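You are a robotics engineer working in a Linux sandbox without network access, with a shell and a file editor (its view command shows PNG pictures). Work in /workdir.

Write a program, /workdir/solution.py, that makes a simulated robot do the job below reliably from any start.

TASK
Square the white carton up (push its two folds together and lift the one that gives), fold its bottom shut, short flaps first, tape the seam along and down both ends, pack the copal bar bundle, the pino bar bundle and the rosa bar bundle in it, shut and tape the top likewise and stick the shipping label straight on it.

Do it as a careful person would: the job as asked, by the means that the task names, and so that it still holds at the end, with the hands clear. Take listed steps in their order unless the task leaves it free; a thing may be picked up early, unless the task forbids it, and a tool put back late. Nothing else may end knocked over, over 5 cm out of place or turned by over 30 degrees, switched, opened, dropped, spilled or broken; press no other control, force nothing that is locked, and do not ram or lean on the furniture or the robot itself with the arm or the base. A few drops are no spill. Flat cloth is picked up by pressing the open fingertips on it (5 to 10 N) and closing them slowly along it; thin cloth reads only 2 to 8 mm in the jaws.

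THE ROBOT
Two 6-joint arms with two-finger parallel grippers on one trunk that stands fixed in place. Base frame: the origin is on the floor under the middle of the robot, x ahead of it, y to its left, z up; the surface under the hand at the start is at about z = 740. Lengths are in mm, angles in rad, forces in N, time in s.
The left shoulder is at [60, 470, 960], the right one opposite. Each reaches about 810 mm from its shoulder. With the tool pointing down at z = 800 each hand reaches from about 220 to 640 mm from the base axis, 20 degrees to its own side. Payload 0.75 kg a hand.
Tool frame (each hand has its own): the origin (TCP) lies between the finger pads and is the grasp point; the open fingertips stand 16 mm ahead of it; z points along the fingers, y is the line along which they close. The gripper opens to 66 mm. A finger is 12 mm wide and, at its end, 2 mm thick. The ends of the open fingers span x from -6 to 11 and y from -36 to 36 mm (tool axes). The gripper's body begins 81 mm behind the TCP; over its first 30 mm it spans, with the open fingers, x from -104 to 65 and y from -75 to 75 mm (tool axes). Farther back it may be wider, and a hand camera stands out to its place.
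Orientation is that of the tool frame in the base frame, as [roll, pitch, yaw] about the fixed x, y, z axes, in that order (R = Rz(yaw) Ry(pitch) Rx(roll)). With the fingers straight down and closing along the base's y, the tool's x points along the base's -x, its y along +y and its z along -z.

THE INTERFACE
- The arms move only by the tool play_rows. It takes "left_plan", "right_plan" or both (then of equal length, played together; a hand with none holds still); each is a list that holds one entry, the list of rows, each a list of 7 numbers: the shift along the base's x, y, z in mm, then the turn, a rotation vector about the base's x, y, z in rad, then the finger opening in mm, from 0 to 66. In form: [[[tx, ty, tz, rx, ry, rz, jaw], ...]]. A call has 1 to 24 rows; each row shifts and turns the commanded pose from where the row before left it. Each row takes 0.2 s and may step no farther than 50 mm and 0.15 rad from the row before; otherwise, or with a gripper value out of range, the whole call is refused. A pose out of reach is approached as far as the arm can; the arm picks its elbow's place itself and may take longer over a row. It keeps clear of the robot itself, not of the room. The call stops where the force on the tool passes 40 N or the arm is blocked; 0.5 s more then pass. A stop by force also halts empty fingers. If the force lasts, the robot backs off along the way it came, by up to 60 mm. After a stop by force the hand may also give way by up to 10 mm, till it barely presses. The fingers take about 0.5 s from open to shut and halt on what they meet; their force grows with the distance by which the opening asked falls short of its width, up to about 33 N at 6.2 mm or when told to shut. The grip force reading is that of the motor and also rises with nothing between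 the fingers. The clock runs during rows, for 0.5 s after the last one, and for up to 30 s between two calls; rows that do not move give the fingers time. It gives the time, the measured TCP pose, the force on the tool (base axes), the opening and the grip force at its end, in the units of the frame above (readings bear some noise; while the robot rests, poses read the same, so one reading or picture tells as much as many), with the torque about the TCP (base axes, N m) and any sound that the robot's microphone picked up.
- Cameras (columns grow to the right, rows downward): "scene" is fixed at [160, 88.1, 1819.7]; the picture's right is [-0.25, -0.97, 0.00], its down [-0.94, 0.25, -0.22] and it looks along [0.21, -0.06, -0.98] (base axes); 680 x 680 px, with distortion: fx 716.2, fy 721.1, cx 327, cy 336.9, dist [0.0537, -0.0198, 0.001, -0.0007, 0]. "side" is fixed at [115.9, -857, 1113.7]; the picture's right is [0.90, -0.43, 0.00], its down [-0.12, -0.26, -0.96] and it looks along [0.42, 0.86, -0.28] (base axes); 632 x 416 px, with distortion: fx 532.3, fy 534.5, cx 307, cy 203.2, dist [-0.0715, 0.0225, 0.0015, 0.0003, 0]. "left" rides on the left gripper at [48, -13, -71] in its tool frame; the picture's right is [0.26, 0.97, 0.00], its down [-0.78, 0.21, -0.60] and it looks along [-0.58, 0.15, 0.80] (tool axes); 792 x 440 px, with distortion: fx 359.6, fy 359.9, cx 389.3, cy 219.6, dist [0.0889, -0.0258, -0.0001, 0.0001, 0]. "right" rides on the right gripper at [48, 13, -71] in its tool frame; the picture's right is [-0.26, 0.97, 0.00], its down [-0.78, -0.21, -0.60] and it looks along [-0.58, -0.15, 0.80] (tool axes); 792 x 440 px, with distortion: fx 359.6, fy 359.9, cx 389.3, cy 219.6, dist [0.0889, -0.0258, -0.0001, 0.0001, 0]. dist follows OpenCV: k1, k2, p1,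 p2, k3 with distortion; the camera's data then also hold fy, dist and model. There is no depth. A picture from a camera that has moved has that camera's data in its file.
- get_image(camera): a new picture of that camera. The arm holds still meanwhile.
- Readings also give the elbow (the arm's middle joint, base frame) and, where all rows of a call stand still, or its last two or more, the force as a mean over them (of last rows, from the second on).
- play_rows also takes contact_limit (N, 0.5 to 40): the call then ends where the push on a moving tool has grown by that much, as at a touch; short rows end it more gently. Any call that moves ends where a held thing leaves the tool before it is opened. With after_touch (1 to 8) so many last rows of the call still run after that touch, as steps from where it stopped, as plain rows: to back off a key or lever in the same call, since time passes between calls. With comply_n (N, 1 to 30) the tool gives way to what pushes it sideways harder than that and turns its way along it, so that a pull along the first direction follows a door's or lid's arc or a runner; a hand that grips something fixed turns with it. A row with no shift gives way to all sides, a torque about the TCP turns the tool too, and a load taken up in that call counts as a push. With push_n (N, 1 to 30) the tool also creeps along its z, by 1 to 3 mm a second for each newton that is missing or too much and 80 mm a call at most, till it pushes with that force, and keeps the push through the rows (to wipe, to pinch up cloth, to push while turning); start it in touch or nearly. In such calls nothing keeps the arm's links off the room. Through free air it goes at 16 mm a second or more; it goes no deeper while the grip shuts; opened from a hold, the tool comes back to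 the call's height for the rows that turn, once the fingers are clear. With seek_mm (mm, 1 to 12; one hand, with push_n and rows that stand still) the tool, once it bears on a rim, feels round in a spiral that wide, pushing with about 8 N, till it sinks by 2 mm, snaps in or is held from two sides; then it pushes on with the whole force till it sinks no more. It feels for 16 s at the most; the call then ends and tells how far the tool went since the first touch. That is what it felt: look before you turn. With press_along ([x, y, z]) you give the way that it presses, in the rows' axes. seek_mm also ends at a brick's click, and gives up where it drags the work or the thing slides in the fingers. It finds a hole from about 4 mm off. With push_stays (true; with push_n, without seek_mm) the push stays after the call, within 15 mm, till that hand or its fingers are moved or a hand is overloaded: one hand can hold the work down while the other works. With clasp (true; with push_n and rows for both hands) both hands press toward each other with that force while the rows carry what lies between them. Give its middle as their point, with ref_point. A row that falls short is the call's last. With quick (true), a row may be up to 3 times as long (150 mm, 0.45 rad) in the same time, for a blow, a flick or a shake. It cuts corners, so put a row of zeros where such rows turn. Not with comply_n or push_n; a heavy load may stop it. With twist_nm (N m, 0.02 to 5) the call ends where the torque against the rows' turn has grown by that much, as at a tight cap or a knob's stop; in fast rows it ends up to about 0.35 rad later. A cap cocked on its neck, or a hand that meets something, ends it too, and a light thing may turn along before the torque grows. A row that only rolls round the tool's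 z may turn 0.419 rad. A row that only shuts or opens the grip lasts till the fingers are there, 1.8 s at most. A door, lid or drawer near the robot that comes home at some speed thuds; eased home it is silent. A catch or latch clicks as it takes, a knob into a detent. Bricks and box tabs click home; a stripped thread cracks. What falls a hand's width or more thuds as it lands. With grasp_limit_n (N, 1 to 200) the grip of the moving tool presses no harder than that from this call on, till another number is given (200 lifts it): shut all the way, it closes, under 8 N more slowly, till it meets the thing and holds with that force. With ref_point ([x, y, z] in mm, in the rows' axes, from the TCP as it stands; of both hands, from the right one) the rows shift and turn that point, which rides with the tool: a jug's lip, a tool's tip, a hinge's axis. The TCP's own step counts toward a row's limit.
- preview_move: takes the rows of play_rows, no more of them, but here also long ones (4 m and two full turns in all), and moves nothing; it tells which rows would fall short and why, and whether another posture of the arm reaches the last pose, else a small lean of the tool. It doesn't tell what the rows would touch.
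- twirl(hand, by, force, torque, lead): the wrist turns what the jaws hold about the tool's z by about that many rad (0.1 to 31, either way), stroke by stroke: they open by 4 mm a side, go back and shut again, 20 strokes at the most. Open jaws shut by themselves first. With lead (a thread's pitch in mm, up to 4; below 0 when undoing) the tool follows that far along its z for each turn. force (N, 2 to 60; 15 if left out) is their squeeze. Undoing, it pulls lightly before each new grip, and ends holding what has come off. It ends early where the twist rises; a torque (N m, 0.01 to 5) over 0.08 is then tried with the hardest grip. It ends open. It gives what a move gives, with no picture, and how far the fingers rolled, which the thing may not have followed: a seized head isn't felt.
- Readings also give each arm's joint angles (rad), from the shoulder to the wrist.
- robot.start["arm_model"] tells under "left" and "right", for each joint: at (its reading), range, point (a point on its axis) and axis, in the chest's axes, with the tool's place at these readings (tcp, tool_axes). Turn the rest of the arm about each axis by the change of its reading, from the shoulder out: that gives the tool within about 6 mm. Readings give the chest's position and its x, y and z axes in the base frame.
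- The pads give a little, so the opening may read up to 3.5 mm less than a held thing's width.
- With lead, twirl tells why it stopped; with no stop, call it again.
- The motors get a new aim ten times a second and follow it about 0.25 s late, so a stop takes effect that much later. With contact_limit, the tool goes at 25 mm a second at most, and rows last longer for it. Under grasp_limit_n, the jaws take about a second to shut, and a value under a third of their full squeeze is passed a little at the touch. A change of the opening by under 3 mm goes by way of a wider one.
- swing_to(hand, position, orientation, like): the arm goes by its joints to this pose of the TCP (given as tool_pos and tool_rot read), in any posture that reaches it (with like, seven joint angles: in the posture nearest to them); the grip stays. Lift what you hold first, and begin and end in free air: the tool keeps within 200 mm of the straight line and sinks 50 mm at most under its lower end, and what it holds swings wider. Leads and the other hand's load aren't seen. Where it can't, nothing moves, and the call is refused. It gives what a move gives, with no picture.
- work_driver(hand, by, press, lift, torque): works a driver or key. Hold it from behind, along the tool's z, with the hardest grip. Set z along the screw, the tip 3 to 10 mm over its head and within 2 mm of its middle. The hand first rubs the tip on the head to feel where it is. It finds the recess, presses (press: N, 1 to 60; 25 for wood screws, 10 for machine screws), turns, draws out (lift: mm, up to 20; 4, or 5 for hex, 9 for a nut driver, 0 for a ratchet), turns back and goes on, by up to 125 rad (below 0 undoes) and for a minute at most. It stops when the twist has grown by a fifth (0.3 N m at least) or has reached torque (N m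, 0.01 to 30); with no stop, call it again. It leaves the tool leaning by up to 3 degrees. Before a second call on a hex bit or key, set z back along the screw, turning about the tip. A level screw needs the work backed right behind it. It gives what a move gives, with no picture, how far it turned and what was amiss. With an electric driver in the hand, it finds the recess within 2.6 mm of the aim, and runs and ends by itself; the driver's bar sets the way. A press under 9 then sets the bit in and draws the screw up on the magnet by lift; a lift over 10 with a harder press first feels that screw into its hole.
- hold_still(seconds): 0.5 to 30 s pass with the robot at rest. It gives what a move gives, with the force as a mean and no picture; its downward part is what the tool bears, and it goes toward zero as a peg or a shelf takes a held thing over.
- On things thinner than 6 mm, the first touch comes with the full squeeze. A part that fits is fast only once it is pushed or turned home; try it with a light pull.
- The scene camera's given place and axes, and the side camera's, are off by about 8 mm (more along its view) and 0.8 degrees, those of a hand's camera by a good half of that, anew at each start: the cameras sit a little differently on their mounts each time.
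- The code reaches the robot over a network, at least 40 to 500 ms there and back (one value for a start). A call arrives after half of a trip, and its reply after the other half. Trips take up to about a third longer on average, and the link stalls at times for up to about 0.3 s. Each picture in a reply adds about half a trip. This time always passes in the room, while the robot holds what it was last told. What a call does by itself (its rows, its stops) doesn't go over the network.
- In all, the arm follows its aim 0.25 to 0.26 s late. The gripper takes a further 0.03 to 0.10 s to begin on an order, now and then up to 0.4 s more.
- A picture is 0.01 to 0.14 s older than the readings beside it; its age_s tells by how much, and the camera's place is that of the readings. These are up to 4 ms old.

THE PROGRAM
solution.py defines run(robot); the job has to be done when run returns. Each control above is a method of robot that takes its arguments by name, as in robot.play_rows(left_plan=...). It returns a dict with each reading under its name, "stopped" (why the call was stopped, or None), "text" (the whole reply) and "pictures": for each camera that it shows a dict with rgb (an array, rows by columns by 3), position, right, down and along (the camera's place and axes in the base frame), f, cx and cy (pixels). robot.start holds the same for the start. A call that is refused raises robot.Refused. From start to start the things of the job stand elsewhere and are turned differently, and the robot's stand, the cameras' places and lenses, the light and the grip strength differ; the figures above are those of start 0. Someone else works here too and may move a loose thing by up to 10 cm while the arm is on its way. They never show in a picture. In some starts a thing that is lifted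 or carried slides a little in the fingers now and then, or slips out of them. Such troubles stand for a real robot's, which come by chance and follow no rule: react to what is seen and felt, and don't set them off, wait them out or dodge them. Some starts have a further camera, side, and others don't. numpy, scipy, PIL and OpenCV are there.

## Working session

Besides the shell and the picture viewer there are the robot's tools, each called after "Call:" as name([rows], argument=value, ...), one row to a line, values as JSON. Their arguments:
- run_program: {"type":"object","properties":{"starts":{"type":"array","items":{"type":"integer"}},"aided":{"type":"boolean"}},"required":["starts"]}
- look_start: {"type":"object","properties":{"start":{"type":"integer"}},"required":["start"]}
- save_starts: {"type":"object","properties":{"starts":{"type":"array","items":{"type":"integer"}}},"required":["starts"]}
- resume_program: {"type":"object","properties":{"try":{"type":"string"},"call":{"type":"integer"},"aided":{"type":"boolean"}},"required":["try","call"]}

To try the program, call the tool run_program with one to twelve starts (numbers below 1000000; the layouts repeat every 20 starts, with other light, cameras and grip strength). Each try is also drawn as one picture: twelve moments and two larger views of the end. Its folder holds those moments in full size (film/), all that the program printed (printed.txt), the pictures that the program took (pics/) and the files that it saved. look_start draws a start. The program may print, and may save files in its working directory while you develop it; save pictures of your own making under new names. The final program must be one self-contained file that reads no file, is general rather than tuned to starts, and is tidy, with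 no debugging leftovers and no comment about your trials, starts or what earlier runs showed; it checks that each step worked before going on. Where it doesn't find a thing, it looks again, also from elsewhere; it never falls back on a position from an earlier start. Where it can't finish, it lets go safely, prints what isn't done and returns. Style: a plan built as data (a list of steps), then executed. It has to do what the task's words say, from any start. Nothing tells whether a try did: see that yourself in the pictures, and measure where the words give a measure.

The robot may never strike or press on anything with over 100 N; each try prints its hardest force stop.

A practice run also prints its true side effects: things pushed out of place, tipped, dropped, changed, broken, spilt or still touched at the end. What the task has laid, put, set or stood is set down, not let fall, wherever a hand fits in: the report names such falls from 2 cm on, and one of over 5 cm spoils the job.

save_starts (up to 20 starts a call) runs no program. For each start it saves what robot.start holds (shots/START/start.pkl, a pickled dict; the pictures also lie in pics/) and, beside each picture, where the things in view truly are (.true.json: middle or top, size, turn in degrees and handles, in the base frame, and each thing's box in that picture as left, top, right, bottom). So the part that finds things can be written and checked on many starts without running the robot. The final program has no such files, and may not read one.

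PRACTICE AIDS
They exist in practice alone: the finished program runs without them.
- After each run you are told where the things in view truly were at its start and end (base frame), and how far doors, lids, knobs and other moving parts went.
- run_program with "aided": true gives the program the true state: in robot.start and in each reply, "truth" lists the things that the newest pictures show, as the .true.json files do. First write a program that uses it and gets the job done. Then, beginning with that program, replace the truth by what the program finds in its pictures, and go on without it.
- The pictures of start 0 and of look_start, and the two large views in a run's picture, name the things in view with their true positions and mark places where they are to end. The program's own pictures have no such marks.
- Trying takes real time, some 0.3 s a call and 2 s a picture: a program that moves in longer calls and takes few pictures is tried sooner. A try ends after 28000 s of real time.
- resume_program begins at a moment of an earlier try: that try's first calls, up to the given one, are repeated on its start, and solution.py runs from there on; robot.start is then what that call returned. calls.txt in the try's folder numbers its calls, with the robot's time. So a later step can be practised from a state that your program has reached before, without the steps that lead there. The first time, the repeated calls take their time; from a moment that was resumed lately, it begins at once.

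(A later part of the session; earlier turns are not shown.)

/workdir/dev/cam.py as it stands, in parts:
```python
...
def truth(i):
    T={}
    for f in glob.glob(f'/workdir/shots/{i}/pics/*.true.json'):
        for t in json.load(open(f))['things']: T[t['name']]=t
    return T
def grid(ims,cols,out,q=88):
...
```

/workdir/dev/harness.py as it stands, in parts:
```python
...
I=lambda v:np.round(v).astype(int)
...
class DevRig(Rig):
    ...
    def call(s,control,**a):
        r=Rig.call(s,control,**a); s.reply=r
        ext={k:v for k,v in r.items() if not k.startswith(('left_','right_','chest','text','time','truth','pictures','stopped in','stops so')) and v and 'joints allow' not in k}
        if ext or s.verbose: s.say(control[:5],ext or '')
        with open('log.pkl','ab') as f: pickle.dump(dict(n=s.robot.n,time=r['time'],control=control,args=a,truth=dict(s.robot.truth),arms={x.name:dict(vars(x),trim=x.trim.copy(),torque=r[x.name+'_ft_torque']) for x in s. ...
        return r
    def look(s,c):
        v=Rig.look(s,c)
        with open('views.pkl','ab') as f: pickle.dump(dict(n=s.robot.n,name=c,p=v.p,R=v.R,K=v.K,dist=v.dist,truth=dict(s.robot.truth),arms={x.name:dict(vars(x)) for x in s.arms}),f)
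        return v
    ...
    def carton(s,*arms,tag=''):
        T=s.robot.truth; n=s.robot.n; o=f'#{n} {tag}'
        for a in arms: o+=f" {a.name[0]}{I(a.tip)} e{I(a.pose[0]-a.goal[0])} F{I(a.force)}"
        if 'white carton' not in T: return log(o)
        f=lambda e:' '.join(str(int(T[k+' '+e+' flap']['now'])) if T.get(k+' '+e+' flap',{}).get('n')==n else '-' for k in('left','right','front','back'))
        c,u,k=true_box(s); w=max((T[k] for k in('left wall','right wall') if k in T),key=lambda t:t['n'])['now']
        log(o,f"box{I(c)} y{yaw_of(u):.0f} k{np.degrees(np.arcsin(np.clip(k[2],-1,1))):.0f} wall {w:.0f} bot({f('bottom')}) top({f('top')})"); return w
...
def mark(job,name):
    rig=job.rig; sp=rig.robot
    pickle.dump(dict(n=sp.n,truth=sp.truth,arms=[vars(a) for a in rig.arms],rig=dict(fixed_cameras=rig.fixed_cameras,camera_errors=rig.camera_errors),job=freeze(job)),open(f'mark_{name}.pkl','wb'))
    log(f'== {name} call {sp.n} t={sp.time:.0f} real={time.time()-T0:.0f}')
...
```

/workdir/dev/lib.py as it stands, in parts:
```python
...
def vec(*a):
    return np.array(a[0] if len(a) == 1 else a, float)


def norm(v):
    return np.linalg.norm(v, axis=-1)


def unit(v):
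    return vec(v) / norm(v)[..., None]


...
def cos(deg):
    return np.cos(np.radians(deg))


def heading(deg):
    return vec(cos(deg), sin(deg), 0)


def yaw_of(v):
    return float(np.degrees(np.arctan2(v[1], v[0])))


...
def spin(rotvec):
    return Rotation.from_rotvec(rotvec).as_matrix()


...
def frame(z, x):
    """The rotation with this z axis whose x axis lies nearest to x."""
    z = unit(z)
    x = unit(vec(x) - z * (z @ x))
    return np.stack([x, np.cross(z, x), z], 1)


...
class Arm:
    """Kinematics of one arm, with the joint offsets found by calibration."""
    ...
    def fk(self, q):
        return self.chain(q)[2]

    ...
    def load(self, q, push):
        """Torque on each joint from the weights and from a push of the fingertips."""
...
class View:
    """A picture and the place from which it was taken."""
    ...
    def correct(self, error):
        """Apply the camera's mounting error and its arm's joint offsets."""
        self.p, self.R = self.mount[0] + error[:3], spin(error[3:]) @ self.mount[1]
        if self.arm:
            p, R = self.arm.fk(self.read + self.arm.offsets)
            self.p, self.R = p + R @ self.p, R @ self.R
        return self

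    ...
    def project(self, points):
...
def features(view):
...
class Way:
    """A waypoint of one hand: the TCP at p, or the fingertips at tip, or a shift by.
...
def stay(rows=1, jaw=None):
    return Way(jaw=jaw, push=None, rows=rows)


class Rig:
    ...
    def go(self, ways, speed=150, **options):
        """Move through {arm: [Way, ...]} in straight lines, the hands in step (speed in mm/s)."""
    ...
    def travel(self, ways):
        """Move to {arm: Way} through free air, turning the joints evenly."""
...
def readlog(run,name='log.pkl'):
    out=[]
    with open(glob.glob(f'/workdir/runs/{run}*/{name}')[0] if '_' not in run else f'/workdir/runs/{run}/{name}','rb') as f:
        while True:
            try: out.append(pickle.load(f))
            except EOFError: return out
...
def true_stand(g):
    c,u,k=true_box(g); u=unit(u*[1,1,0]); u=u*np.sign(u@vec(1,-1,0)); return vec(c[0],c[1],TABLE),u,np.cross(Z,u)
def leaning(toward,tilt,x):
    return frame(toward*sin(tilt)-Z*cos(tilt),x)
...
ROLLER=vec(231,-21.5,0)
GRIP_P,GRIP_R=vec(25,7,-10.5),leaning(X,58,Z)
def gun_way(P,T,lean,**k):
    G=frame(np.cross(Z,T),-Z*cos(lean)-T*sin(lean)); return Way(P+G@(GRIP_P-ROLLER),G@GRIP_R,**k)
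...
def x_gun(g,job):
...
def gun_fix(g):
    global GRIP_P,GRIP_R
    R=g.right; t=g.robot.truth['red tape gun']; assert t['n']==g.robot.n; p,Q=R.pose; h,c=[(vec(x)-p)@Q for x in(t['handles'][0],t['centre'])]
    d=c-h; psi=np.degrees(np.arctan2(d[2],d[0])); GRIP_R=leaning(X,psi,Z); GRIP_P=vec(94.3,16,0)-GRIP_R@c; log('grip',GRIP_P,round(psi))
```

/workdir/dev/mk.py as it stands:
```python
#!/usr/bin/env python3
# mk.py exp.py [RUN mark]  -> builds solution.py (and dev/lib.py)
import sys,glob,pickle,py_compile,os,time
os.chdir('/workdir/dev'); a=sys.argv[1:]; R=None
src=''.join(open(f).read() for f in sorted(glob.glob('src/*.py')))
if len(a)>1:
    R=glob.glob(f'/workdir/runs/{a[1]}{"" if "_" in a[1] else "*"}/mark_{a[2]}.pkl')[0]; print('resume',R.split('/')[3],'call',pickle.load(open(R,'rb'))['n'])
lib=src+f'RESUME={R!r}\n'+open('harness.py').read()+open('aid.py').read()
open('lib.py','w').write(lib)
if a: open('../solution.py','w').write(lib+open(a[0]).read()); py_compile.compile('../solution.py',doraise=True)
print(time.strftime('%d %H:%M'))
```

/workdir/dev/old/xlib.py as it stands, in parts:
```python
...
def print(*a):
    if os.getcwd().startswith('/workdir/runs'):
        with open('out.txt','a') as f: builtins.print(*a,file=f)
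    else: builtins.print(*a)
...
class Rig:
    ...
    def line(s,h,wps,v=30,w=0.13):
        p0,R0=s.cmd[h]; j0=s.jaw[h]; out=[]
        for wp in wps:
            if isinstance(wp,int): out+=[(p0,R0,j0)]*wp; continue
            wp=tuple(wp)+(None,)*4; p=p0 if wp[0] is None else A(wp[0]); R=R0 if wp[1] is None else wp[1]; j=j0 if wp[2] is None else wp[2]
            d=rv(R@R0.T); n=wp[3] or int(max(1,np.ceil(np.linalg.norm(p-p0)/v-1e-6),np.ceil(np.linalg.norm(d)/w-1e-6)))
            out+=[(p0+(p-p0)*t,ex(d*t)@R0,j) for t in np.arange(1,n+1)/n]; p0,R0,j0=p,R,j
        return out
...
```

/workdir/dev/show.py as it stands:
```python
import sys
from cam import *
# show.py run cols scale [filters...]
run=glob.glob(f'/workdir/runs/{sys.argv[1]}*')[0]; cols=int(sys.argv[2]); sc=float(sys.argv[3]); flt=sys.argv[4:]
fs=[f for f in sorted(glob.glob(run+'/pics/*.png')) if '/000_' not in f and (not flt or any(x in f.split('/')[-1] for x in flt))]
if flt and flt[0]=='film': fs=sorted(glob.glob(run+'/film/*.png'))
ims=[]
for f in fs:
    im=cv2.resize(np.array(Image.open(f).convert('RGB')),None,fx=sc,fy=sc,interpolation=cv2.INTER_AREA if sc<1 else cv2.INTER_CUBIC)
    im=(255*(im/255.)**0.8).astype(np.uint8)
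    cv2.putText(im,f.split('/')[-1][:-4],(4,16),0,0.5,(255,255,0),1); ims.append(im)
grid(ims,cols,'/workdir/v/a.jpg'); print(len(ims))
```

Call:
resume_program(try="031_start4", call=142, aided=true)

```text
start 4: the program ran to its end; ended at 311 s after 20 calls; force stops 0; side effects: order carton back bottom is still touched; order carton front bottom is still touched; order gun is still touched; picture: runs/034_start4/film.png
truly, at the start (base frame, mm): white carton middle [377.0, -93.0, 742.0], turned -88.0 degrees; copal bar bundle middle [352.0, 61.0, 753.0], turned -81.0 degrees; white carton inside top [335.0, -95.0, 808.0], turned -88.0 degrees; pino bar bundle middle [299.0, 151.0, 753.0], turned -110.0 degrees; rosa bar bundle middle [296.0, 290.0, 753.0], turned 119.0 degrees; shipping label middle [471.0, 183.0, 815.0], turned -72.0 degrees; label feeder middle [507.0, 195.0, 777.0], turned -72.0 degrees; white carton left bottom flap middle [298.0, -56.0, 748.0], turned to 0.0 degrees (shut 90.0, open 0.0); white carton front bottom flap middle [296.0, -96.0, 742.0], turned to 0.0 degrees (shut 90.0, open 0.0); white carton left wall middle [376.0, -53.0, 748.0], turned to 2.0 degrees (shut 90.0, open 0.0); white carton left top flap middle [453.0, -50.0, 748.0], turned to 0.0 degrees (shut 90.0, open 0.0); white carton back bottom flap middle [302.0, -226.0, 750.0], turned to 0.0 degrees (shut 90.0, open 0.0); white carton front top flap middle [459.0, -90.0, 742.0], turned to 0.0 degrees (shut 90.0, open 0.0); white carton back wall middle [383.0, -223.0, 750.0], turned to 178.0 degrees (shut 90.0, open 0.0); white carton right bottom flap middle [307.0, -266.0, 744.0], turned to -0.0 degrees (shut 90.0, open 0.0); white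 carton right wall middle [384.0, -263.0, 744.0], turned to 2.0 degrees (shut 90.0, open 0.0)
truly, at the end (base frame, mm): white carton middle [395.0, -88.0, 854.0], turned 141.0 degrees; copal bar bundle middle [352.0, 61.0, 753.0], turned -81.0 degrees; white carton inside top [353.0, -139.0, 896.0], turned 141.0 degrees; pino bar bundle middle [299.0, 151.0, 753.0], turned -110.0 degrees; rosa bar bundle middle [296.0, 290.0, 753.0], turned 119.0 degrees; shipping label middle [471.0, 183.0, 815.0], turned -72.0 degrees; white carton right bottom flap middle [293.0, -92.0, 898.0], turned to 90.1 degrees (shut 90.0, open 0.0); white carton front bottom flap middle [374.0, -113.0, 902.0], turned to 90.4 degrees (shut 90.0, open 0.0); white carton back bottom flap middle [328.0, -163.0, 902.0], turned to 90.4 degrees (shut 90.0, open 0.0); white carton right wall middle [268.0, -71.0, 854.0], turned to 88.0 degrees (shut 90.0, open 0.0); red tape gun middle [434.0, -193.0, 1061.0], turned -53.0 degrees; white carton back wall middle [307.0, -189.0, 854.0], turned to 92.0 degrees (shut 90.0, open 0.0); white carton left bottom flap middle [409.0, -184.0, 897.0], turned to 91.6 degrees (shut 90.0, open 0.0); white carton right top flap middle [268.0, -71.0, 776.0], turned to -0.0 degrees (shut 90.0, open 0.0); white carton left wall middle [434.0, -206.0, 854.0], turned to 88.0 degrees (shut 90.0, open 0.0); white carton front top flap middle [396.0, -87.0, 773.0], turned to -2.4 degrees (shut 90.0, open 0.0)
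truly, parts that move: white carton left bottom flap turns from 90 (shut) to 0 (open) degrees: 0 at the start, 0 to 91.6 on the way, 91.6 at the end; white carton front bottom flap turns from 90 (shut) to 0 (open) degrees: 0 at the start, 0 to 90.4 on the way, 90.4 at the end; white carton left wall turns from 90 (shut) to 0 (open) degrees: 2 at the start, 2 to 89.5 on the way, 88 at the end; white carton left top flap turns from 90 (shut) to 0 (open) degrees: 0 at the start, 0 to 0 on the way, 0 at the end; white carton back bottom flap turns from 90 (shut) to 0 (open) degrees: 0 at the start, 0 to 90.4 on the way, 90.4 at the end; white carton front top flap turns from 90 (shut) to 0 (open) degrees: 0 at the start, -2.4 to 0 on the way, -2.4 at the end; white carton back wall turns from 90 (shut) to 0 (open) degrees: 178 at the start, 90.5 to 178 on the way, 92 at the end; white carton right bottom flap turns from 90 (shut) to 0 (open) degrees: -0 at the start, -0 to 90.1 on the way, 90.1 at the end
```

```bash
cd /workdir/dev; ./o 034; python3 show.py 034 3 0.8 side left
```

```text
00:08
--- 034_start4
 red tape gun {'centre': [466.0,-473.0,769.0],'yaw': -3.0,'tilt': 0,'foot_top_z': [740.0,798.0],'handles': [[371.0,-484.0,769.0]]} 
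 red tape gun {'centre': [466.0,-472.0,769.0],'yaw': -3.0,'tilt': 0,'foot_top_z': [740.0,798.0],'handles': [[371.0,-484.0,769.0]]} 
 gun [array([-7,7,-14]),array([82,25,12])] w 21.7
 gun [array([-1,-1,-1]),array([92,17,9])] w 21.7
 gun [array([-2,-1,0]),array([91,17,8])] w 21.7
grip [27. 7. -16.4] 53
#153 roller[-137 -2 -59] F[-1 1 -3] L[-3 1 9] box[364 -136 854] y143 k-90 wall 90 bot(91 89 89 90) top(- 0 -1 -)
 gun [array([1,-1,0]),array([95,16,0])] w 21.7
#154 roller[-127 -2 -57] F[-6 4 -3] L[0 2 10] box[363 -136 854] y143 k-90 wall 90 bot(91 89 89 90) top(- 0 -1 -)
 gun [array([1,-2,-1]),array([95,17,0])] w 21.8
#155 303s | l [337 -115 908] e[5 3 1] r[0 -1 0] F[1 1 11] w54 | r [498 -202 1074] e[0 0 0] r[-1 -1 1] F[3 -2 -7] w22 {'heard': 'rip'}
#155 roller[-124 -1 -21] F[-4 1 -7] L[0 1 11] box[363 -136 854] y143 k-90 wall 90 bot(91 89 90 90) top(- 0 -1 -)
 gun [array([1,-3,0]),array([94,18,0])] w 21.9
#157 306s | l [337 -115 908] e[5 3 1] r[0 -1 0] F[0 3 11] w54 | r [475 -188 1092] e[9 -8 -15] r[-3 -1 1] F[9 -2 -1] w23 {'heard': 'rip'}
#157 roller[-111 -8 -4] F[-8 4 -1] L[2 2 11] box[363 -136 854] y144 k-90 wall 90 bot(91 89 90 90) top(- 0 -1 -)
 gun [array([3,-5,0]),array([94,22,-1])] w 22.9
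#160 roller[-63 -5 8] F[-8 3 4] L[5 1 11] box[352 -139 854] y140 k-90 wall 89 bot(91 90 90 90) top(- 0 -2 -)
 gun [array([1,-4,-3]),array([88,33,4])] w 26.7
== half call 162 t=310 real=78
5
```

View /workdir/v/a.jpg

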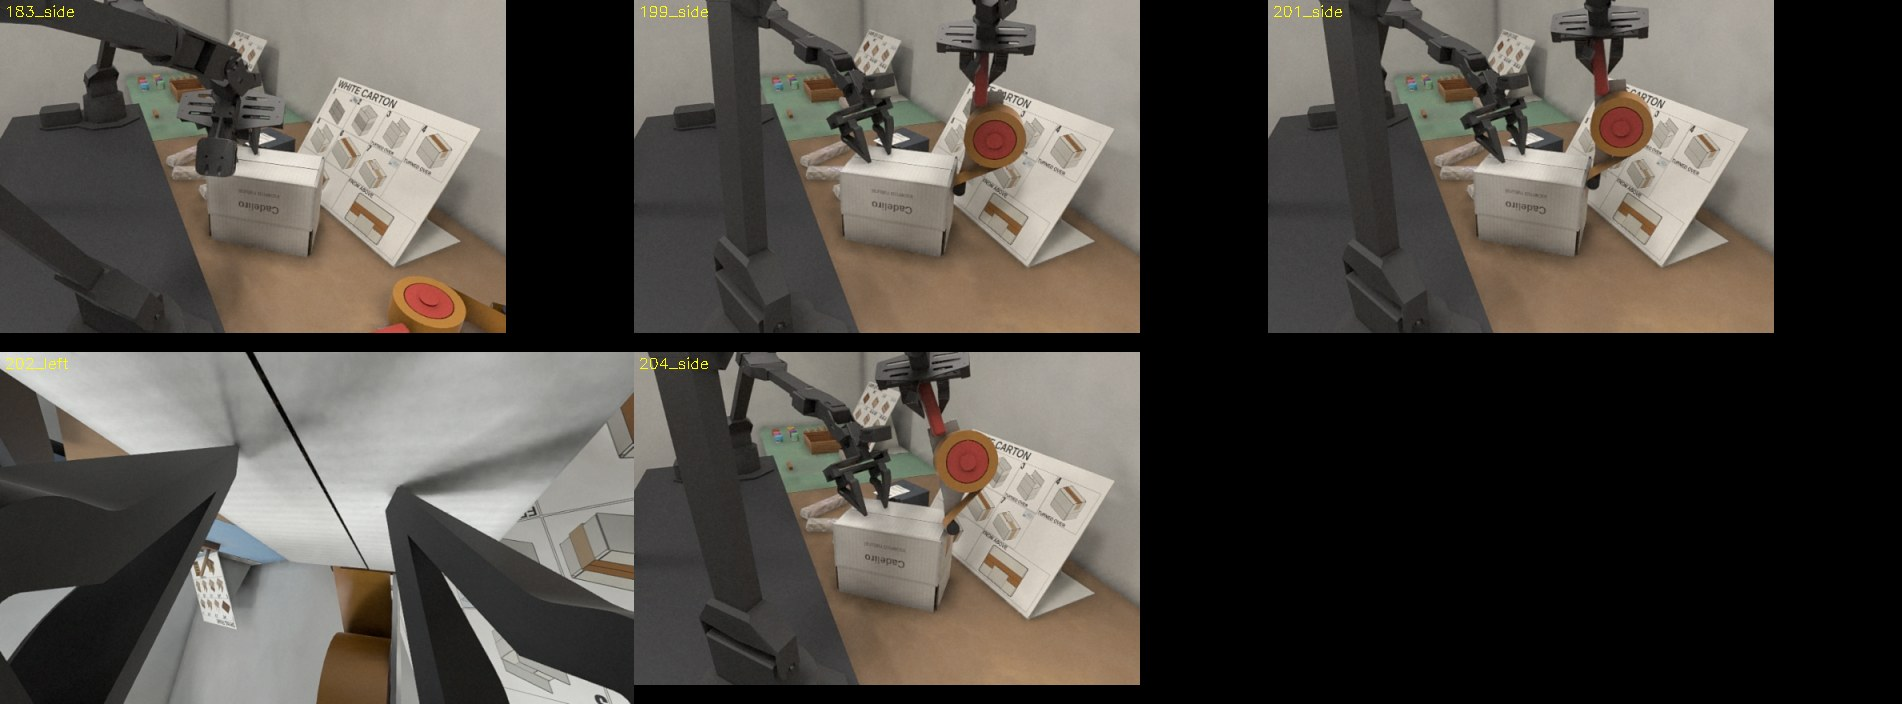

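```bash
cd /workdir/dev; cat > e35.py <<'E'
def experiment(job,g,L,R):
    x_gun(g,job); o,u,n=true_stand(g); T=-u
    W=lambda s,h,lean,ft=0,fz=0,**k:gun_way(o+T*s+Z*(163+h),T,lean,push=T*ft+Z*fz,**k)
    def do(*ws,speed=40):
        g.go({R:list(ws)+[stay()]},speed=speed); p,Q=R.pose; G=Q@GRIP_R.T; P=p+G@(ROLLER-GRIP_P)-o; B=vec(T,n,Z)
        t=g.robot.truth['red tape gun']; h,c=vec(t['handles'][0]),vec(t['centre']); d=unit(c-h); e=unit(np.cross(G[:,2],d)); P2=h+d*224.2-e*59.8-o
        g.carton(tag=f'roller{I(B@P-[0,0,163])} true{I(B@P2-[0,0,163])} w{R.width} F{I(B@R.force)} L{I(B@L.force)}')
    g.travel({R:W(-150,30,5)}); gun_fix(g); do(W(-138,-60,0),speed=100)
    do(W(-120,-60,0),W(-119,-60,0,4,rows=3))
    do(W(-119,-45,0,4,4),W(-119,0,0,4,4),W(-117,16,0,2,4))
    do(W(-104,16,0,3,2),W(-98,12,-3,3,-3)); g.look('side'); g.look('left')
    do(W(-50,12,-12,4,-6)); g.look('side'); g.look('left'); mark(job,'half')
    P=o+n*54+T*20+Z*168; Q=leaning(heading(yaw_of(u)-60),48,-Z)
    g.go({L:[Way(by=Z*25),Way(tip=P+Z*25,R=Q,jaw=0),Way(tip=P+Z*2),Way(tip=P,push=-Z*12,rows=2)]},speed=90); g.carton(L)
    do(W(40,12,-12,4,-6),W(100,12,-5,4,-5)); g.look('side')
    do(W(103,12,45,0,-2),speed=90)
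    do(W(112,11,47,3,-2),W(119,6,48,2,-3),W(121,-3,50,0,-4),W(120,-15,50,-4,-4),speed=25)
    do(W(120,-60,50,-4,-4)); g.look('side'); mark(job,'down')
    for l in(35,20,5):
        do(W(108.6+max(12,30*cos(30+l))-1,-60,l,-4,-2),speed=60); g.look('side')
    do(W(160,-60,5)); g.look('side'); g.look('scene')
E
./mk.py e35.py 031 long; sed -i "s/ext={k:v for k,v in r.items() if not k.startswith(('left_'/if r.get('heard'): log('   heard',r['heard'])\n        ext={k:v for k,v in r.items() if not k.startswith(('heard','left_'/" harness.py; ./mk.py e35.py 031 long
```

```text
resume 031_start4 call 142
23 00:09
resume 031_start4 call 142
23 00:09
```

Call:
resume_program(try="031_start4", call=142, aided=true)

```text
start 4: the program ran to its end; ended at 338 s after 35 calls; force stops 0; side effects: order carton front bottom is still touched; order gun is still touched; picture: runs/035_start4/film.png
truly, at the start (base frame, mm): white carton middle [377.0, -93.0, 742.0], turned -88.0 degrees; copal bar bundle middle [352.0, 61.0, 753.0], turned -81.0 degrees; white carton inside top [335.0, -95.0, 808.0], turned -88.0 degrees; pino bar bundle middle [299.0, 151.0, 753.0], turned -110.0 degrees; rosa bar bundle middle [296.0, 290.0, 753.0], turned 119.0 degrees; shipping label middle [471.0, 183.0, 815.0], turned -72.0 degrees; label feeder middle [507.0, 195.0, 777.0], turned -72.0 degrees; white carton left bottom flap middle [298.0, -56.0, 748.0], turned to 0.0 degrees (shut 90.0, open 0.0); white carton front bottom flap middle [296.0, -96.0, 742.0], turned to 0.0 degrees (shut 90.0, open 0.0); white carton left wall middle [376.0, -53.0, 748.0], turned to 2.0 degrees (shut 90.0, open 0.0); white carton left top flap middle [453.0, -50.0, 748.0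], turned to 0.0 degrees (shut 90.0, open 0.0); white carton back bottom flap middle [302.0, -226.0, 750.0], turned to 0.0 degrees (shut 90.0, open 0.0); white carton front top flap middle [459.0, -90.0, 742.0], turned to 0.0 degrees (shut 90.0, open 0.0); white carton back wall middle [383.0, -223.0, 750.0], turned to 178.0 degrees (shut 90.0, open 0.0); white carton right bottom flap middle [307.0, -266.0, 744.0], turned to -0.0 degrees (shut 90.0, open 0.0); white carton right wall middle [384.0, -263.0, 744.0], turned to 2.0 degrees (shut 90.0, open 0.0)
truly, at the end (base frame, mm): white carton middle [405.0, -80.0, 854.0], turned 144.0 degrees; copal bar bundle middle [352.0, 61.0, 753.0], turned -81.0 degrees; white carton inside top [365.0, -133.0, 896.0], turned 144.0 degrees; pino bar bundle middle [299.0, 151.0, 753.0], turned -110.0 degrees; rosa bar bundle middle [296.0, 290.0, 753.0], turned 119.0 degrees; shipping label middle [471.0, 183.0, 815.0], turned -72.0 degrees; white carton front bottom flap middle [385.0, -106.0, 902.0], turned to 90.3 degrees (shut 90.0, open 0.0); white carton right bottom flap middle [305.0, -90.0, 898.0], turned to 89.9 degrees (shut 90.0, open 0.0); red tape gun middle [250.0, -53.0, 988.0], turned -62.0 degrees; white carton back bottom flap middle [344.0, -160.0, 902.0], turned to 90.2 degrees (shut 90.0, open 0.0); white carton right wall middle [279.0, -70.0, 854.0], turned to 89.5 degrees (shut 90.0, open 0.0); white carton left bottom flap middle [424.0, -177.0, 897.0], turned to 91.5 degrees (shut 90.0, open 0.0); white carton back wall middle [325.0, -187.0, 854.0], turned to 90.5 degrees (shut 90.0, open 0.0); white carton front top flap middle [404.0, -80.0, 773.0], turned to 1.0 degrees (shut 90.0, open 0.0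); white carton left wall middle [451.0, -197.0, 854.0], turned to 89.5 degrees (shut 90.0, open 0.0); white carton right top flap middle [279.0, -70.0, 776.0], turned to -0.0 degrees (shut 90.0, open 0.0)
truly, parts that move: white carton left bottom flap turns from 90 (shut) to 0 (open) degrees: 0 at the start, 0 to 91.6 on the way, 91.5 at the end; white carton front bottom flap turns from 90 (shut) to 0 (open) degrees: 0 at the start, 0 to 90.4 on the way, 90.3 at the end; white carton left wall turns from 90 (shut) to 0 (open) degrees: 2 at the start, 2 to 89.5 on the way, 89.5 at the end; white carton left top flap turns from 90 (shut) to 0 (open) degrees: 0 at the start, 0 to 0 on the way, 0 at the end; white carton back bottom flap turns from 90 (shut) to 0 (open) degrees: 0 at the start, 0 to 90.4 on the way, 90.2 at the end; white carton front top flap turns from 90 (shut) to 0 (open) degrees: 0 at the start, -1.7 to 1 on the way, 1 at the end; white carton back wall turns from 90 (shut) to 0 (open) degrees: 178 at the start, 90.5 to 178 on the way, 90.5 at the end; white carton right bottom flap turns from 90 (shut) to 0 (open) degrees: -0 at the start, -0 to 90 on the way, 89.9 at the end
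```

```bash
cd /workdir/dev; ./o 035 | tail -n +7; python3 show.py 035 3 0.8 side left
```

```text
 gun [array([-2,-1,-1]),array([91,17,8])] w 21.7
grip [27.1 7. -16.1] 53
#153 roller[-136 -2 -64] true[-139 -3 -65] w21.7 F[-1 0 -1] L[-3 1 10] box[364 -136 854] y143 k-90 wall 90 bot(91 89 89 90) top(- 0 -1 -)
#154 roller[-131 -3 -62] true[-134 -4 -63] w21.7 F[-7 4 -2] L[-1 2 10] box[363 -136 854] y143 k-90 wall 90 bot(91 89 89 90) top(- 0 -1 -)
#155 roller[-114 4 24] true[-119 2 21] w21.7 F[2 -3 -8] L[-2 0 10] box[363 -136 854] y143 k-90 wall 90 bot(91 89 90 90) top(- 0 -1 -)
 heard rip
#156 roller[-93 6 18] true[-96 3 16] w21.7 F[1 -3 1] L[-3 1 7] box[363 -136 854] y143 k-90 wall 90 bot(91 90 90 90) top(- 0 -1 -)
 heard rip
#159 roller[-39 5 17] true[-41 2 12] w21.7 F[-1 1 5] L[-2 0 9] box[363 -136 854] y143 k-90 wall 90 bot(91 90 90 90) top(- 0 -1 -)
== half call 161 t=309 real=77
#162 l[384 -79 910] e[3 1 2] F[0 -1 7] box[363 -136 854] y143 k-90 wall 90 bot(91 90 90 90) top(- 0 -1 -)
 heard rip,rip,rip
#163 roller[103 2 15] true[104 -2 14] w21.7 F[1 -1 -6] L[-1 -1 11] box[364 -135 854] y143 k-90 wall 90 bot(91 90 90 90) top(- 0 0 -)
 heard rip
#165 roller[111 -1 5] true[112 -7 9] w21.7 F[-2 -4 -6] L[0 0 12] box[365 -134 854] y143 k-90 wall 90 bot(91 90 90 90) top(- 0 1 -)
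#166 roller[117 0 -22] true[120 -6 -17] w21.7 F[1 2 -3] L[1 0 11] box[365 -134 854] y143 k-90 wall 90 bot(91 90 90 90) top(- 0 1 -)
#167 roller[118 -2 -66] true[119 -7 -61] w21.7 F[1 1 -2] L[0 0 11] box[365 -134 854] y143 k-90 wall 90 bot(91 90 90 90) top(- 0 1 -)
== down call 168 t=328 real=113
#169 roller[123 0 -63] true[125 -6 -61] w21.7 F[6 3 -2] L[-1 -1 10] box[365 -134 854] y143 k-90 wall 90 bot(91 90 90 90) top(- 0 1 -)
#171 roller[138 3 -56] true[140 -4 -56] w21.7 F[8 3 3] L[-1 0 11] box[365 -134 854] y143 k-90 wall 90 bot(91 89 90 90) top(- 0 1 -)
#173 roller[150 9 -42] true[154 -2 -43] w21.8 F[8 2 8] L[0 -1 10] box[365 -134 854] y143 k-90 wall 90 bot(91 89 90 90) top(- 0 1 -)
#175 roller[166 6 -54] true[170 -3 -55] w21.8 F[1 -3 1] L[1 -1 11] box[365 -134 854] y143 k-90 wall 90 bot(91 89 90 90) top(- 0 1 -)
11
```

View /workdir/v/a.jpg

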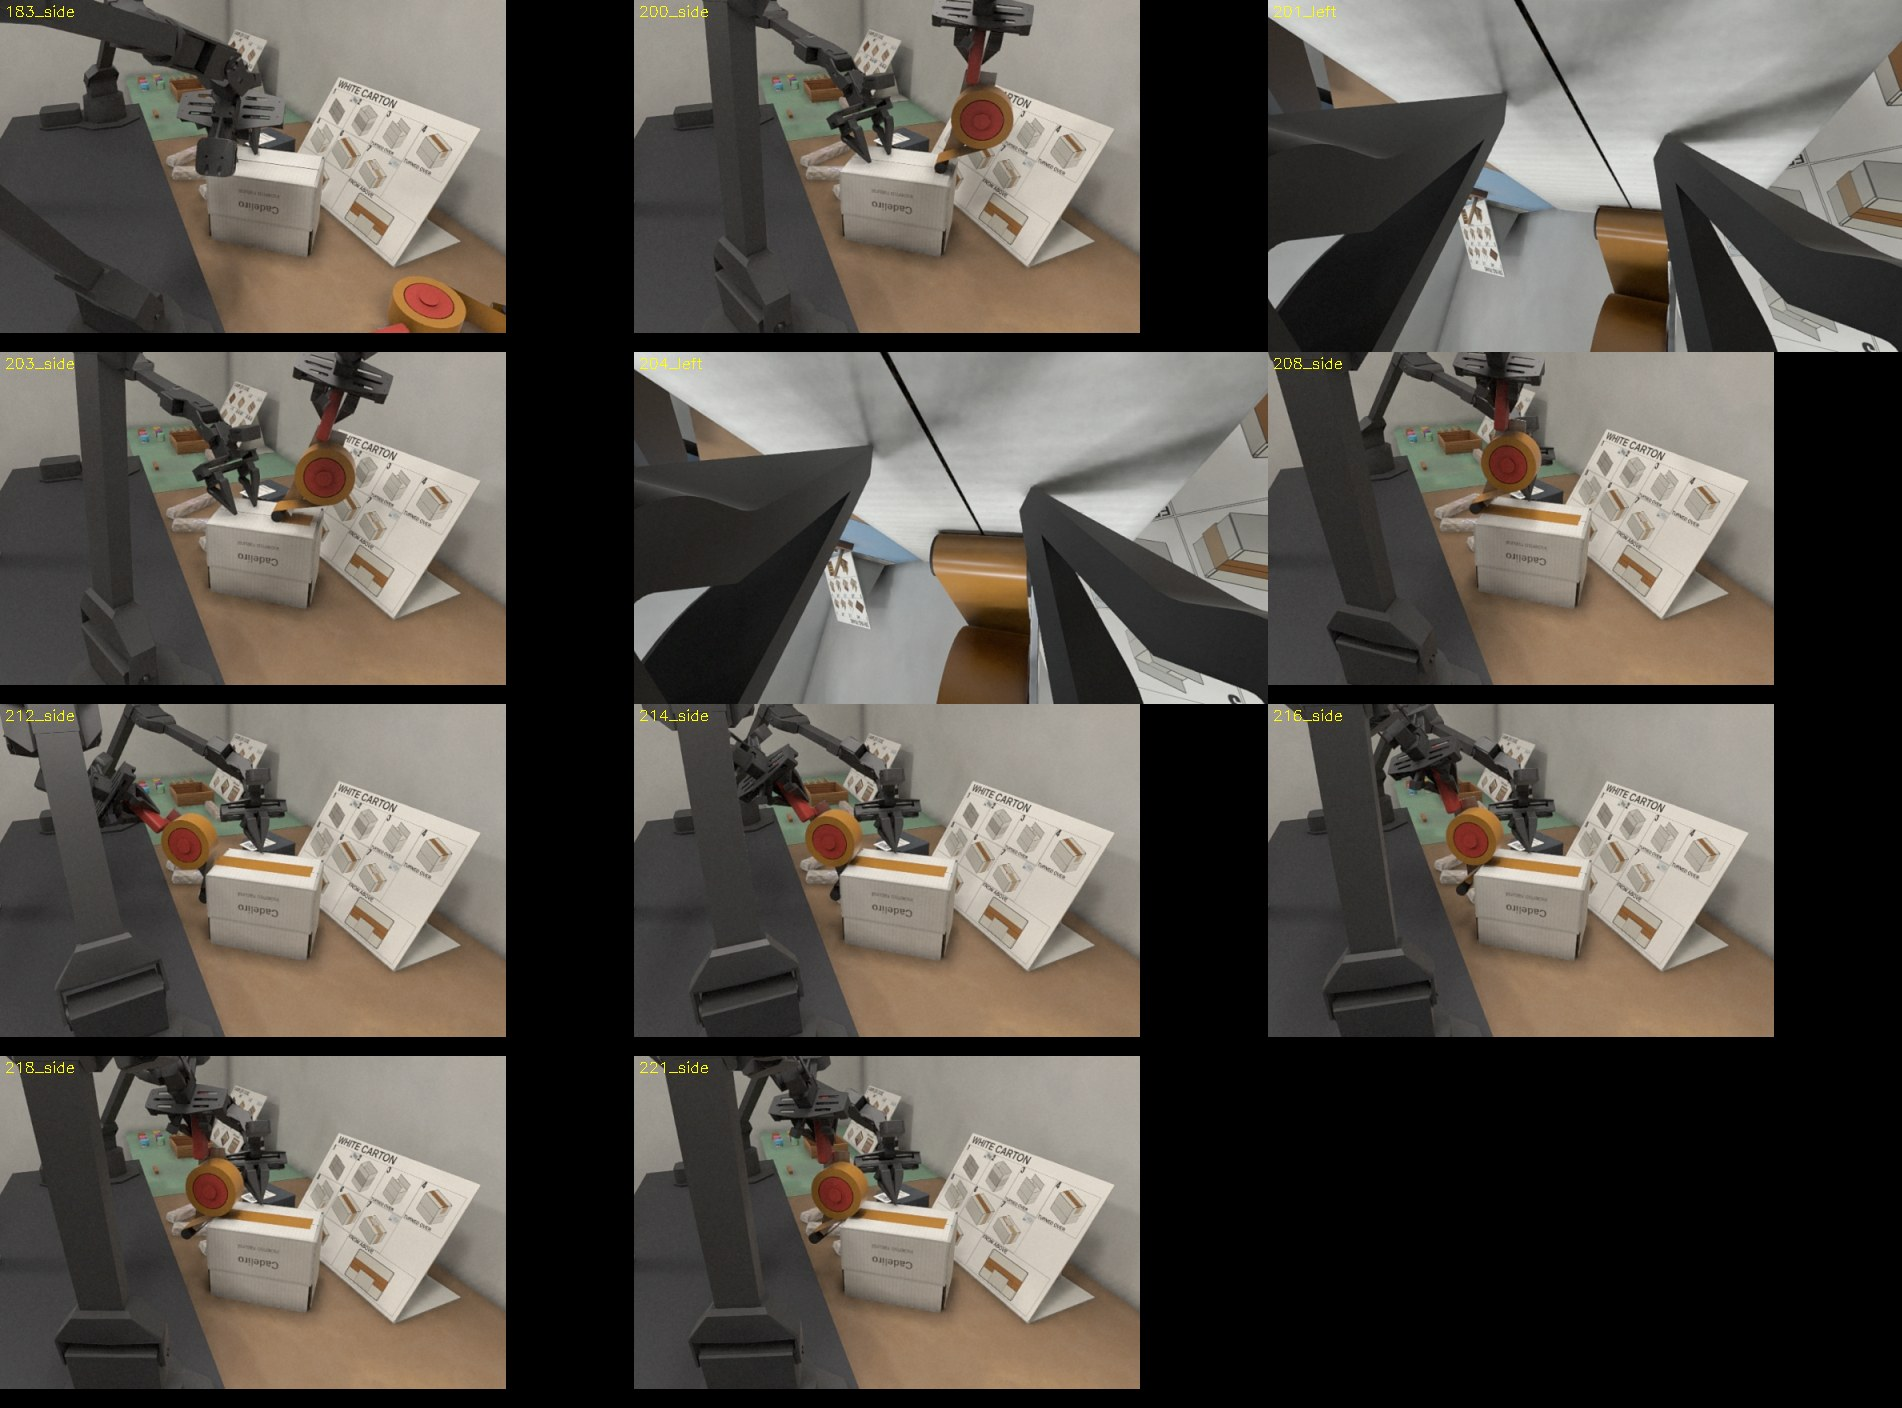

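```bash
cd /workdir/dev; cat > vw.py <<'E'
from lib import *
from cam import grid
from PIL import Image
def views(run):
    """calibrated Views of a run, with .truth"""
    d=glob.glob(f'/workdir/runs/{run}*')[0]; rec=readlog(os.path.basename(d),'views.pkl'); fs=sorted(glob.glob(d+'/pics/*.png'),key=lambda f:int(os.path.basename(f).split('_')[0]))[-len(rec):]; out=[]
    for r,f in zip(rec,fs):
        assert r['name'] in f,(r['name'],f)
        v=View.__new__(View); v.__dict__.update(r); v.rgb=np.array(Image.open(f).convert('RGB')); v.file=f; v.arm=None
        if v.name in r['arms']: v.arm=Arm.__new__(Arm); v.arm.__dict__.update(r['arms'][v.name])
        out.append(v)
    return out
def plane(v,o,a,b,ra,rb,s=1):
    A,B=np.meshgrid(np.arange(*ra,s),np.arange(rb[1],rb[0],-s)); uv=v.project(o+A[...,None]*a+B[...,None]*b).astype(np.float32)
    return cv2.remap(v.rgb,uv[...,0],uv[...,1],cv2.INTER_CUBIC)
def crop(v,P,r,k):
    x,y=I(v.project(P)); im=np.pad(v.rgb,((r,r),(r,r),(0,0)))[max(y,0):max(y,0)+2*r,max(x,0):max(x,0)+2*r]; return cv2.resize(im,None,fx=k,fy=k,interpolation=cv2.INTER_CUBIC)
def out(ims,cols,gamma=.75): grid([(255*(i/255.)**gamma).astype(np.uint8) for i in ims],cols,'/workdir/v/a.jpg')
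E
python3 - <<'E'
from vw import *
V=views('035'); v=V[0]; t=v.truth['red tape gun']; G=frame(Z,heading(t['yaw'])); o=vec(t['handles'][0])
ims=[]
for z in(-27,26):
    im=plane(v,o+Z*z,G[:,0],G[:,1],(20,260),(-70,100),.5)
    for x in range(40,260,20): cv2.line(im,(2*(x-20),0),(2*(x-20),8),(255,255,0)); cv2.putText(im,str(x),(2*(x-20)-10,20),0,.35,(255,255,0))
    for y in range(-60,100,20): cv2.line(im,(0,2*(100-y)),(480,2*(100-y)),(255,255,0) if y==0 else (120,120,0))
    ims.append(im)
ims+=[crop(v,vec(265,-60,900),60,4) for v in V if v.name=='side'][-5:]+[crop(V[-1],vec(265,-60,900),60,4)]
out(ims,4)
E
```

```text
(no output)
```

View /workdir/v/a.jpg

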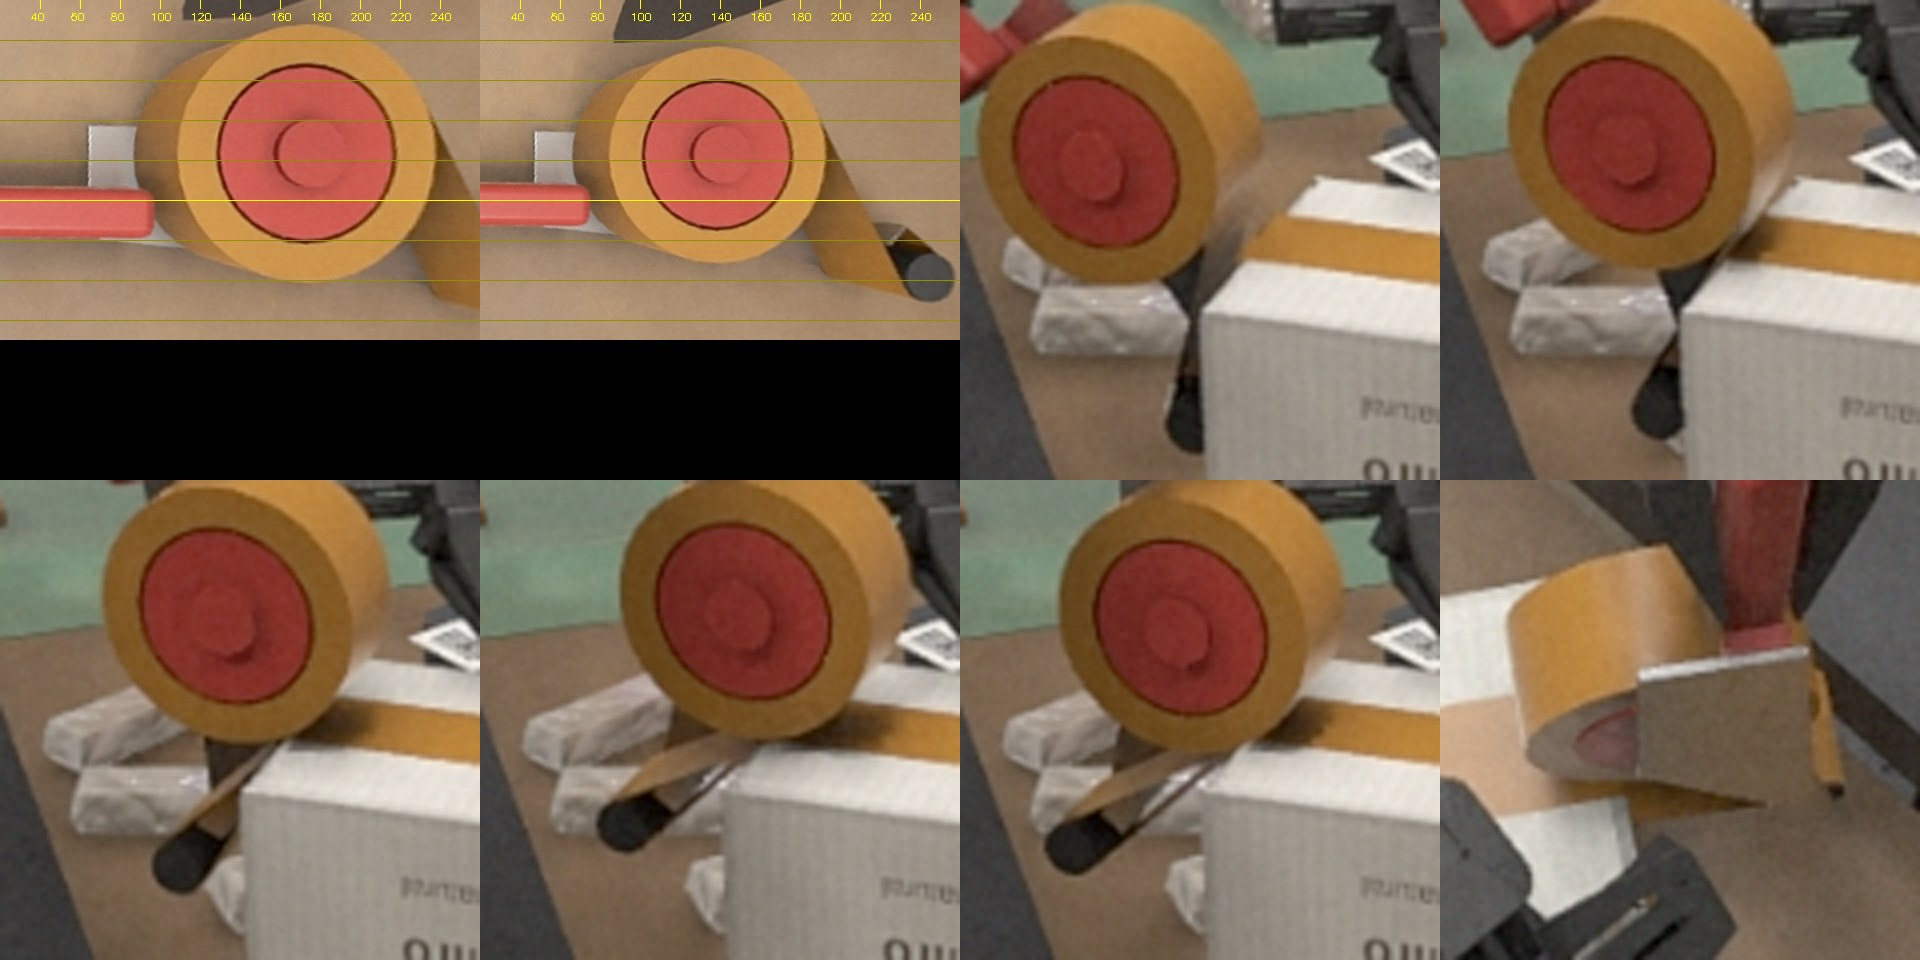

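```bash
cd /workdir/dev; cat e20.py; cat > loc.py <<'E'
from vw import *
import sys
def calviews(run):
    V=views(run); m=pickle.load(open(glob.glob(f'/workdir/runs/{run}*/mark_cal.pkl')[0],'rb')); out=[]
    for v in V:
        if v.n>m['n']: continue
        e=m['rig']['camera_errors'][v.name]
        if v.arm:
            p,R=v.arm.fk(v.arm.read+v.arm.offsets); v.mount=R.T@(v.p-p),R.T@v.R; v.read=v.arm.read; v.arm.offsets=m['arms'][v.name=='right']['offsets']
        else: v.mount=v.p,v.R
        out.append(v.correct(e))
    return out,m
def match(a,b):
    s=a[1]@b[1].T; best=s.argmax(1); s2,s1=np.partition(s,-2,axis=1)[:,-2:].T
    k=np.flatnonzero((1-s1<.6*(1-s2))&(s.argmax(0)[best]==np.arange(len(best)))); return k,best[k]
def pointmap(V):
    F=[features(v) for v in V]; M=[{} for v in V]
    for i,j in itertools.combinations(range(len(V)),2):
        if not(F[i] and F[j]): continue
        a,b=match(F[i],F[j]); ra,rb=F[i][0][a]@V[i].R.T,F[j][0][b]@V[j].R.T; n=np.cross(ra,rb); d=V[j].p-V[i].p; nn=(n*n).sum(1)
        ta=(np.cross(d,rb)*n).sum(1)/nn; tb=(np.cross(d,ra)*n).sum(1)/nn; A=V[i].p+ra*ta[:,None]; B=V[j].p+rb*tb[:,None]
        for k in np.flatnonzero((norm(A-B)<1.5)&(nn>.1)&(ta>50)&(tb>50)):
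            M[i].setdefault(a[k],[]).append((A[k]+B[k])/2); M[j].setdefault(b[k],[]).append((A[k]+B[k])/2)
    return [(vec([np.median(m[k],0) for k in m]),f[1][list(m)]) for m,f in zip(M,F) if len(m)>5]
def locate(v,M):
    f=features(v); P=[];B=[]
    for m in M:
        a,b=match(f,m); P+=list(m[0][b]); B+=list(f[0][a])
    P,B=vec(P),vec(B)
    if len(P)<10: return None
    res=lambda x:(unit((P-v.p-x[:3])@(spin(x[3:]/1000)@v.R))-B)
    k=norm(res(np.zeros(6)))<.1; P,B=P[k],B[k]
    if len(P)<10: return None
    x=np.zeros(6)
    for s in(.01,.002): x=least_squares(lambda x:res(x).ravel(),x,loss='cauchy',f_scale=s).x
    return x,(norm(res(x))<.004).sum()
if __name__=='__main__':
    V,m=calviews(sys.argv[1]); print([I(a['offsets']*1000) for a in m['arms']],{k:np.r_[e[:3],e[3:]*1000] for k,e in m['rig']['camera_errors'].items()}); M=pointmap(V)
    for v in V+[v for r in sys.argv[2:] for v in views(r) if v.arm]:
        r=locate(v,M)
        if r: x=r[0]; print(v.file[14:],x,r[1],'tip err',x[:3]+np.cross(x[3:]/1000,v.arm.tip-v.p) if v.arm else '')
E
python3 loc.py 020_start4 029 031 032 034 035
```

```text
def experiment(job,g,L,R):
    calibrate(job); log([a.offsets*1000 for a in g.arms],{k:v*[1,1,1,1e3,1e3,1e3] for k,v in g.camera_errors.items()}); mark(job,'cal')
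    c=g.robot.truth['white carton']; u=heading(c['yaw']); v=np.cross(Z,u); o=vec(*c['centre'][:2],TABLE)
    g.verbose=True
    for tilt,spots in ((40,(-40,170)),(15,(-80,150))):
        P={a:o+u*s+Z*10 for a,s in zip(g.arms,spots)}; Q={a:frame(-Z*cos(tilt)+a.side*u*sin(tilt),-v) for a in g.arms}
        g.travel({a:Way(tip=P[a]+Z*150,R=Q[a],jaw=0) for a in g.arms})
        g.go({a:[Way(tip=P[a]+Z*25)] for a in g.arms}); g.settle(L,R)
        for d in ((20,0,0),(0,-15,0),(0,0,8),(-20,0,0),(0,15,-8),(0,0,-20),(0,0,-10),(0,0,-10),(0,0,-10),(0,0,15),(0,0,25)):
            g.go({a:[Way(by=vec(d)),Way()] for a in g.arms},speed=60)
[array([-24,  -4,  -5,  76, -22,  35]), array([ -4,   2,  -1,  -3, -37, -27])] {'left': array([-1.1, -0.1,  0.1,  7.6, -3.1, -0.6]), 'right': array([ 2. , -4. , -0.8,  2.5, -2.6,  0.3]), 'scene': array([ 6.6, -5.3,  6.9, -3.7, -8. , -2.6]), 'side': array([  6.8,  -8. ,   6.6,  -2.1,  -5. , -12.5])}
020_start4/pics/006_left.png [ 0.6  0.1  0.1 -0.   1.4  0.2] 778 tip err [0.5 0.1 0.1]
020_start4/pics/007_right.png [-0.3  0.1 -0.3 -0.2 -1.3  0.2] 1065 tip err [-0.2  0.1 -0.2]
020_start4/pics/011_left.png [ 0.5  0.3 -0.4 -0.9 -0.1 -1.3] 1118 tip err [ 0.4  0.2 -0.3]
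020_start4/pics/012_right.png [-0.1 -0.2 -0.6  0.7 -0.6 -0.2] 1464 tip err [-0.  -0.2 -0.5]
020_start4/pics/018_left.png [ 0.6  0.2  0.5 -0.   2.1  0.2] 1176 tip err [0.5 0.2 0.4]
020_start4/pics/019_right.png [ 0.1 -0.4 -0.2  0.6 -0.3  0.6] 1496 tip err [ 0.1 -0.3 -0.2]
020_start4/pics/026_left.png [ 0.5  0.6 -0.2 -1.7  0.5 -1.6] 1073 tip err [ 0.4  0.4 -0.1]
020_start4/pics/027_right.png [-0.1 -0.5 -0.6  1.6 -0.8  0.2] 1404 tip err [-0.  -0.4 -0.5]
020_start4/pics/031_left.png [0.2 0.  0.5 1.4 1.1 0.6] 460 tip err [0.2 0.1 0.4]
020_start4/pics/032_right.png [ 0.3 -0.3 -0.3  1.5  0.3  1.5] 972 tip err [ 0.2 -0.2 -0.2]
020_start4/pics/036_left.png [-0.5 -0.2  0.5  0.9  1.8  2.1] 401 tip err [-0.4 -0.   0.3]
020_start4/pics/037_right.png [ 0.2 -0.7 -0.3  1.1 -0.5  1.4] 1045 tip err [ 0.1 -0.6 -0.2]
020_start4/pics/040_scene.png [-0.1 -0.4  0.5  0.6  0.   0.5] 674 tip err 
020_start4/pics/041_side.png [-0.3 -0.1 -0.1  0.1 -0.3 -0.1] 623 tip err 
029_start4/pics/148_right.png [  0.8 -10.9  -1.4  13.    1.5  21. ] 224 tip err [ 0.8 -8.5 -1.6]
031_start4/pics/179_left.png [ -2.9 -74.1  57.8 127.  144.7 190.1] 8 tip err [  5.1 -59.4  41.2]
032_start4/pics/196_right.png [ 0.5  0.  -0.1  0.2 -1.9  1.9] 151 tip err [0.5 0.2 0. ]
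032_start4/pics/198_left.png [ 10.1 -27.2  43.2  46.4 130.2  72.2] 10 tip err [  9.9 -21.7  33.5]
034_start4/pics/202_left.png [-11.9 -22.9  19.6  50.7  35.5  61.3] 15 tip err [ -8.8 -17.7  14.1]
035_start4/pics/201_left.png [ -0.    8.1   1.8  -3.4   6.4 -20.5] 12 tip err [-1.8  7.   1.7]
035_start4/pics/204_left.png [ -0.9 -65.5  54.6 106.6 140.8 171.6] 9 tip err [  5.8 -52.6  39.8]
```

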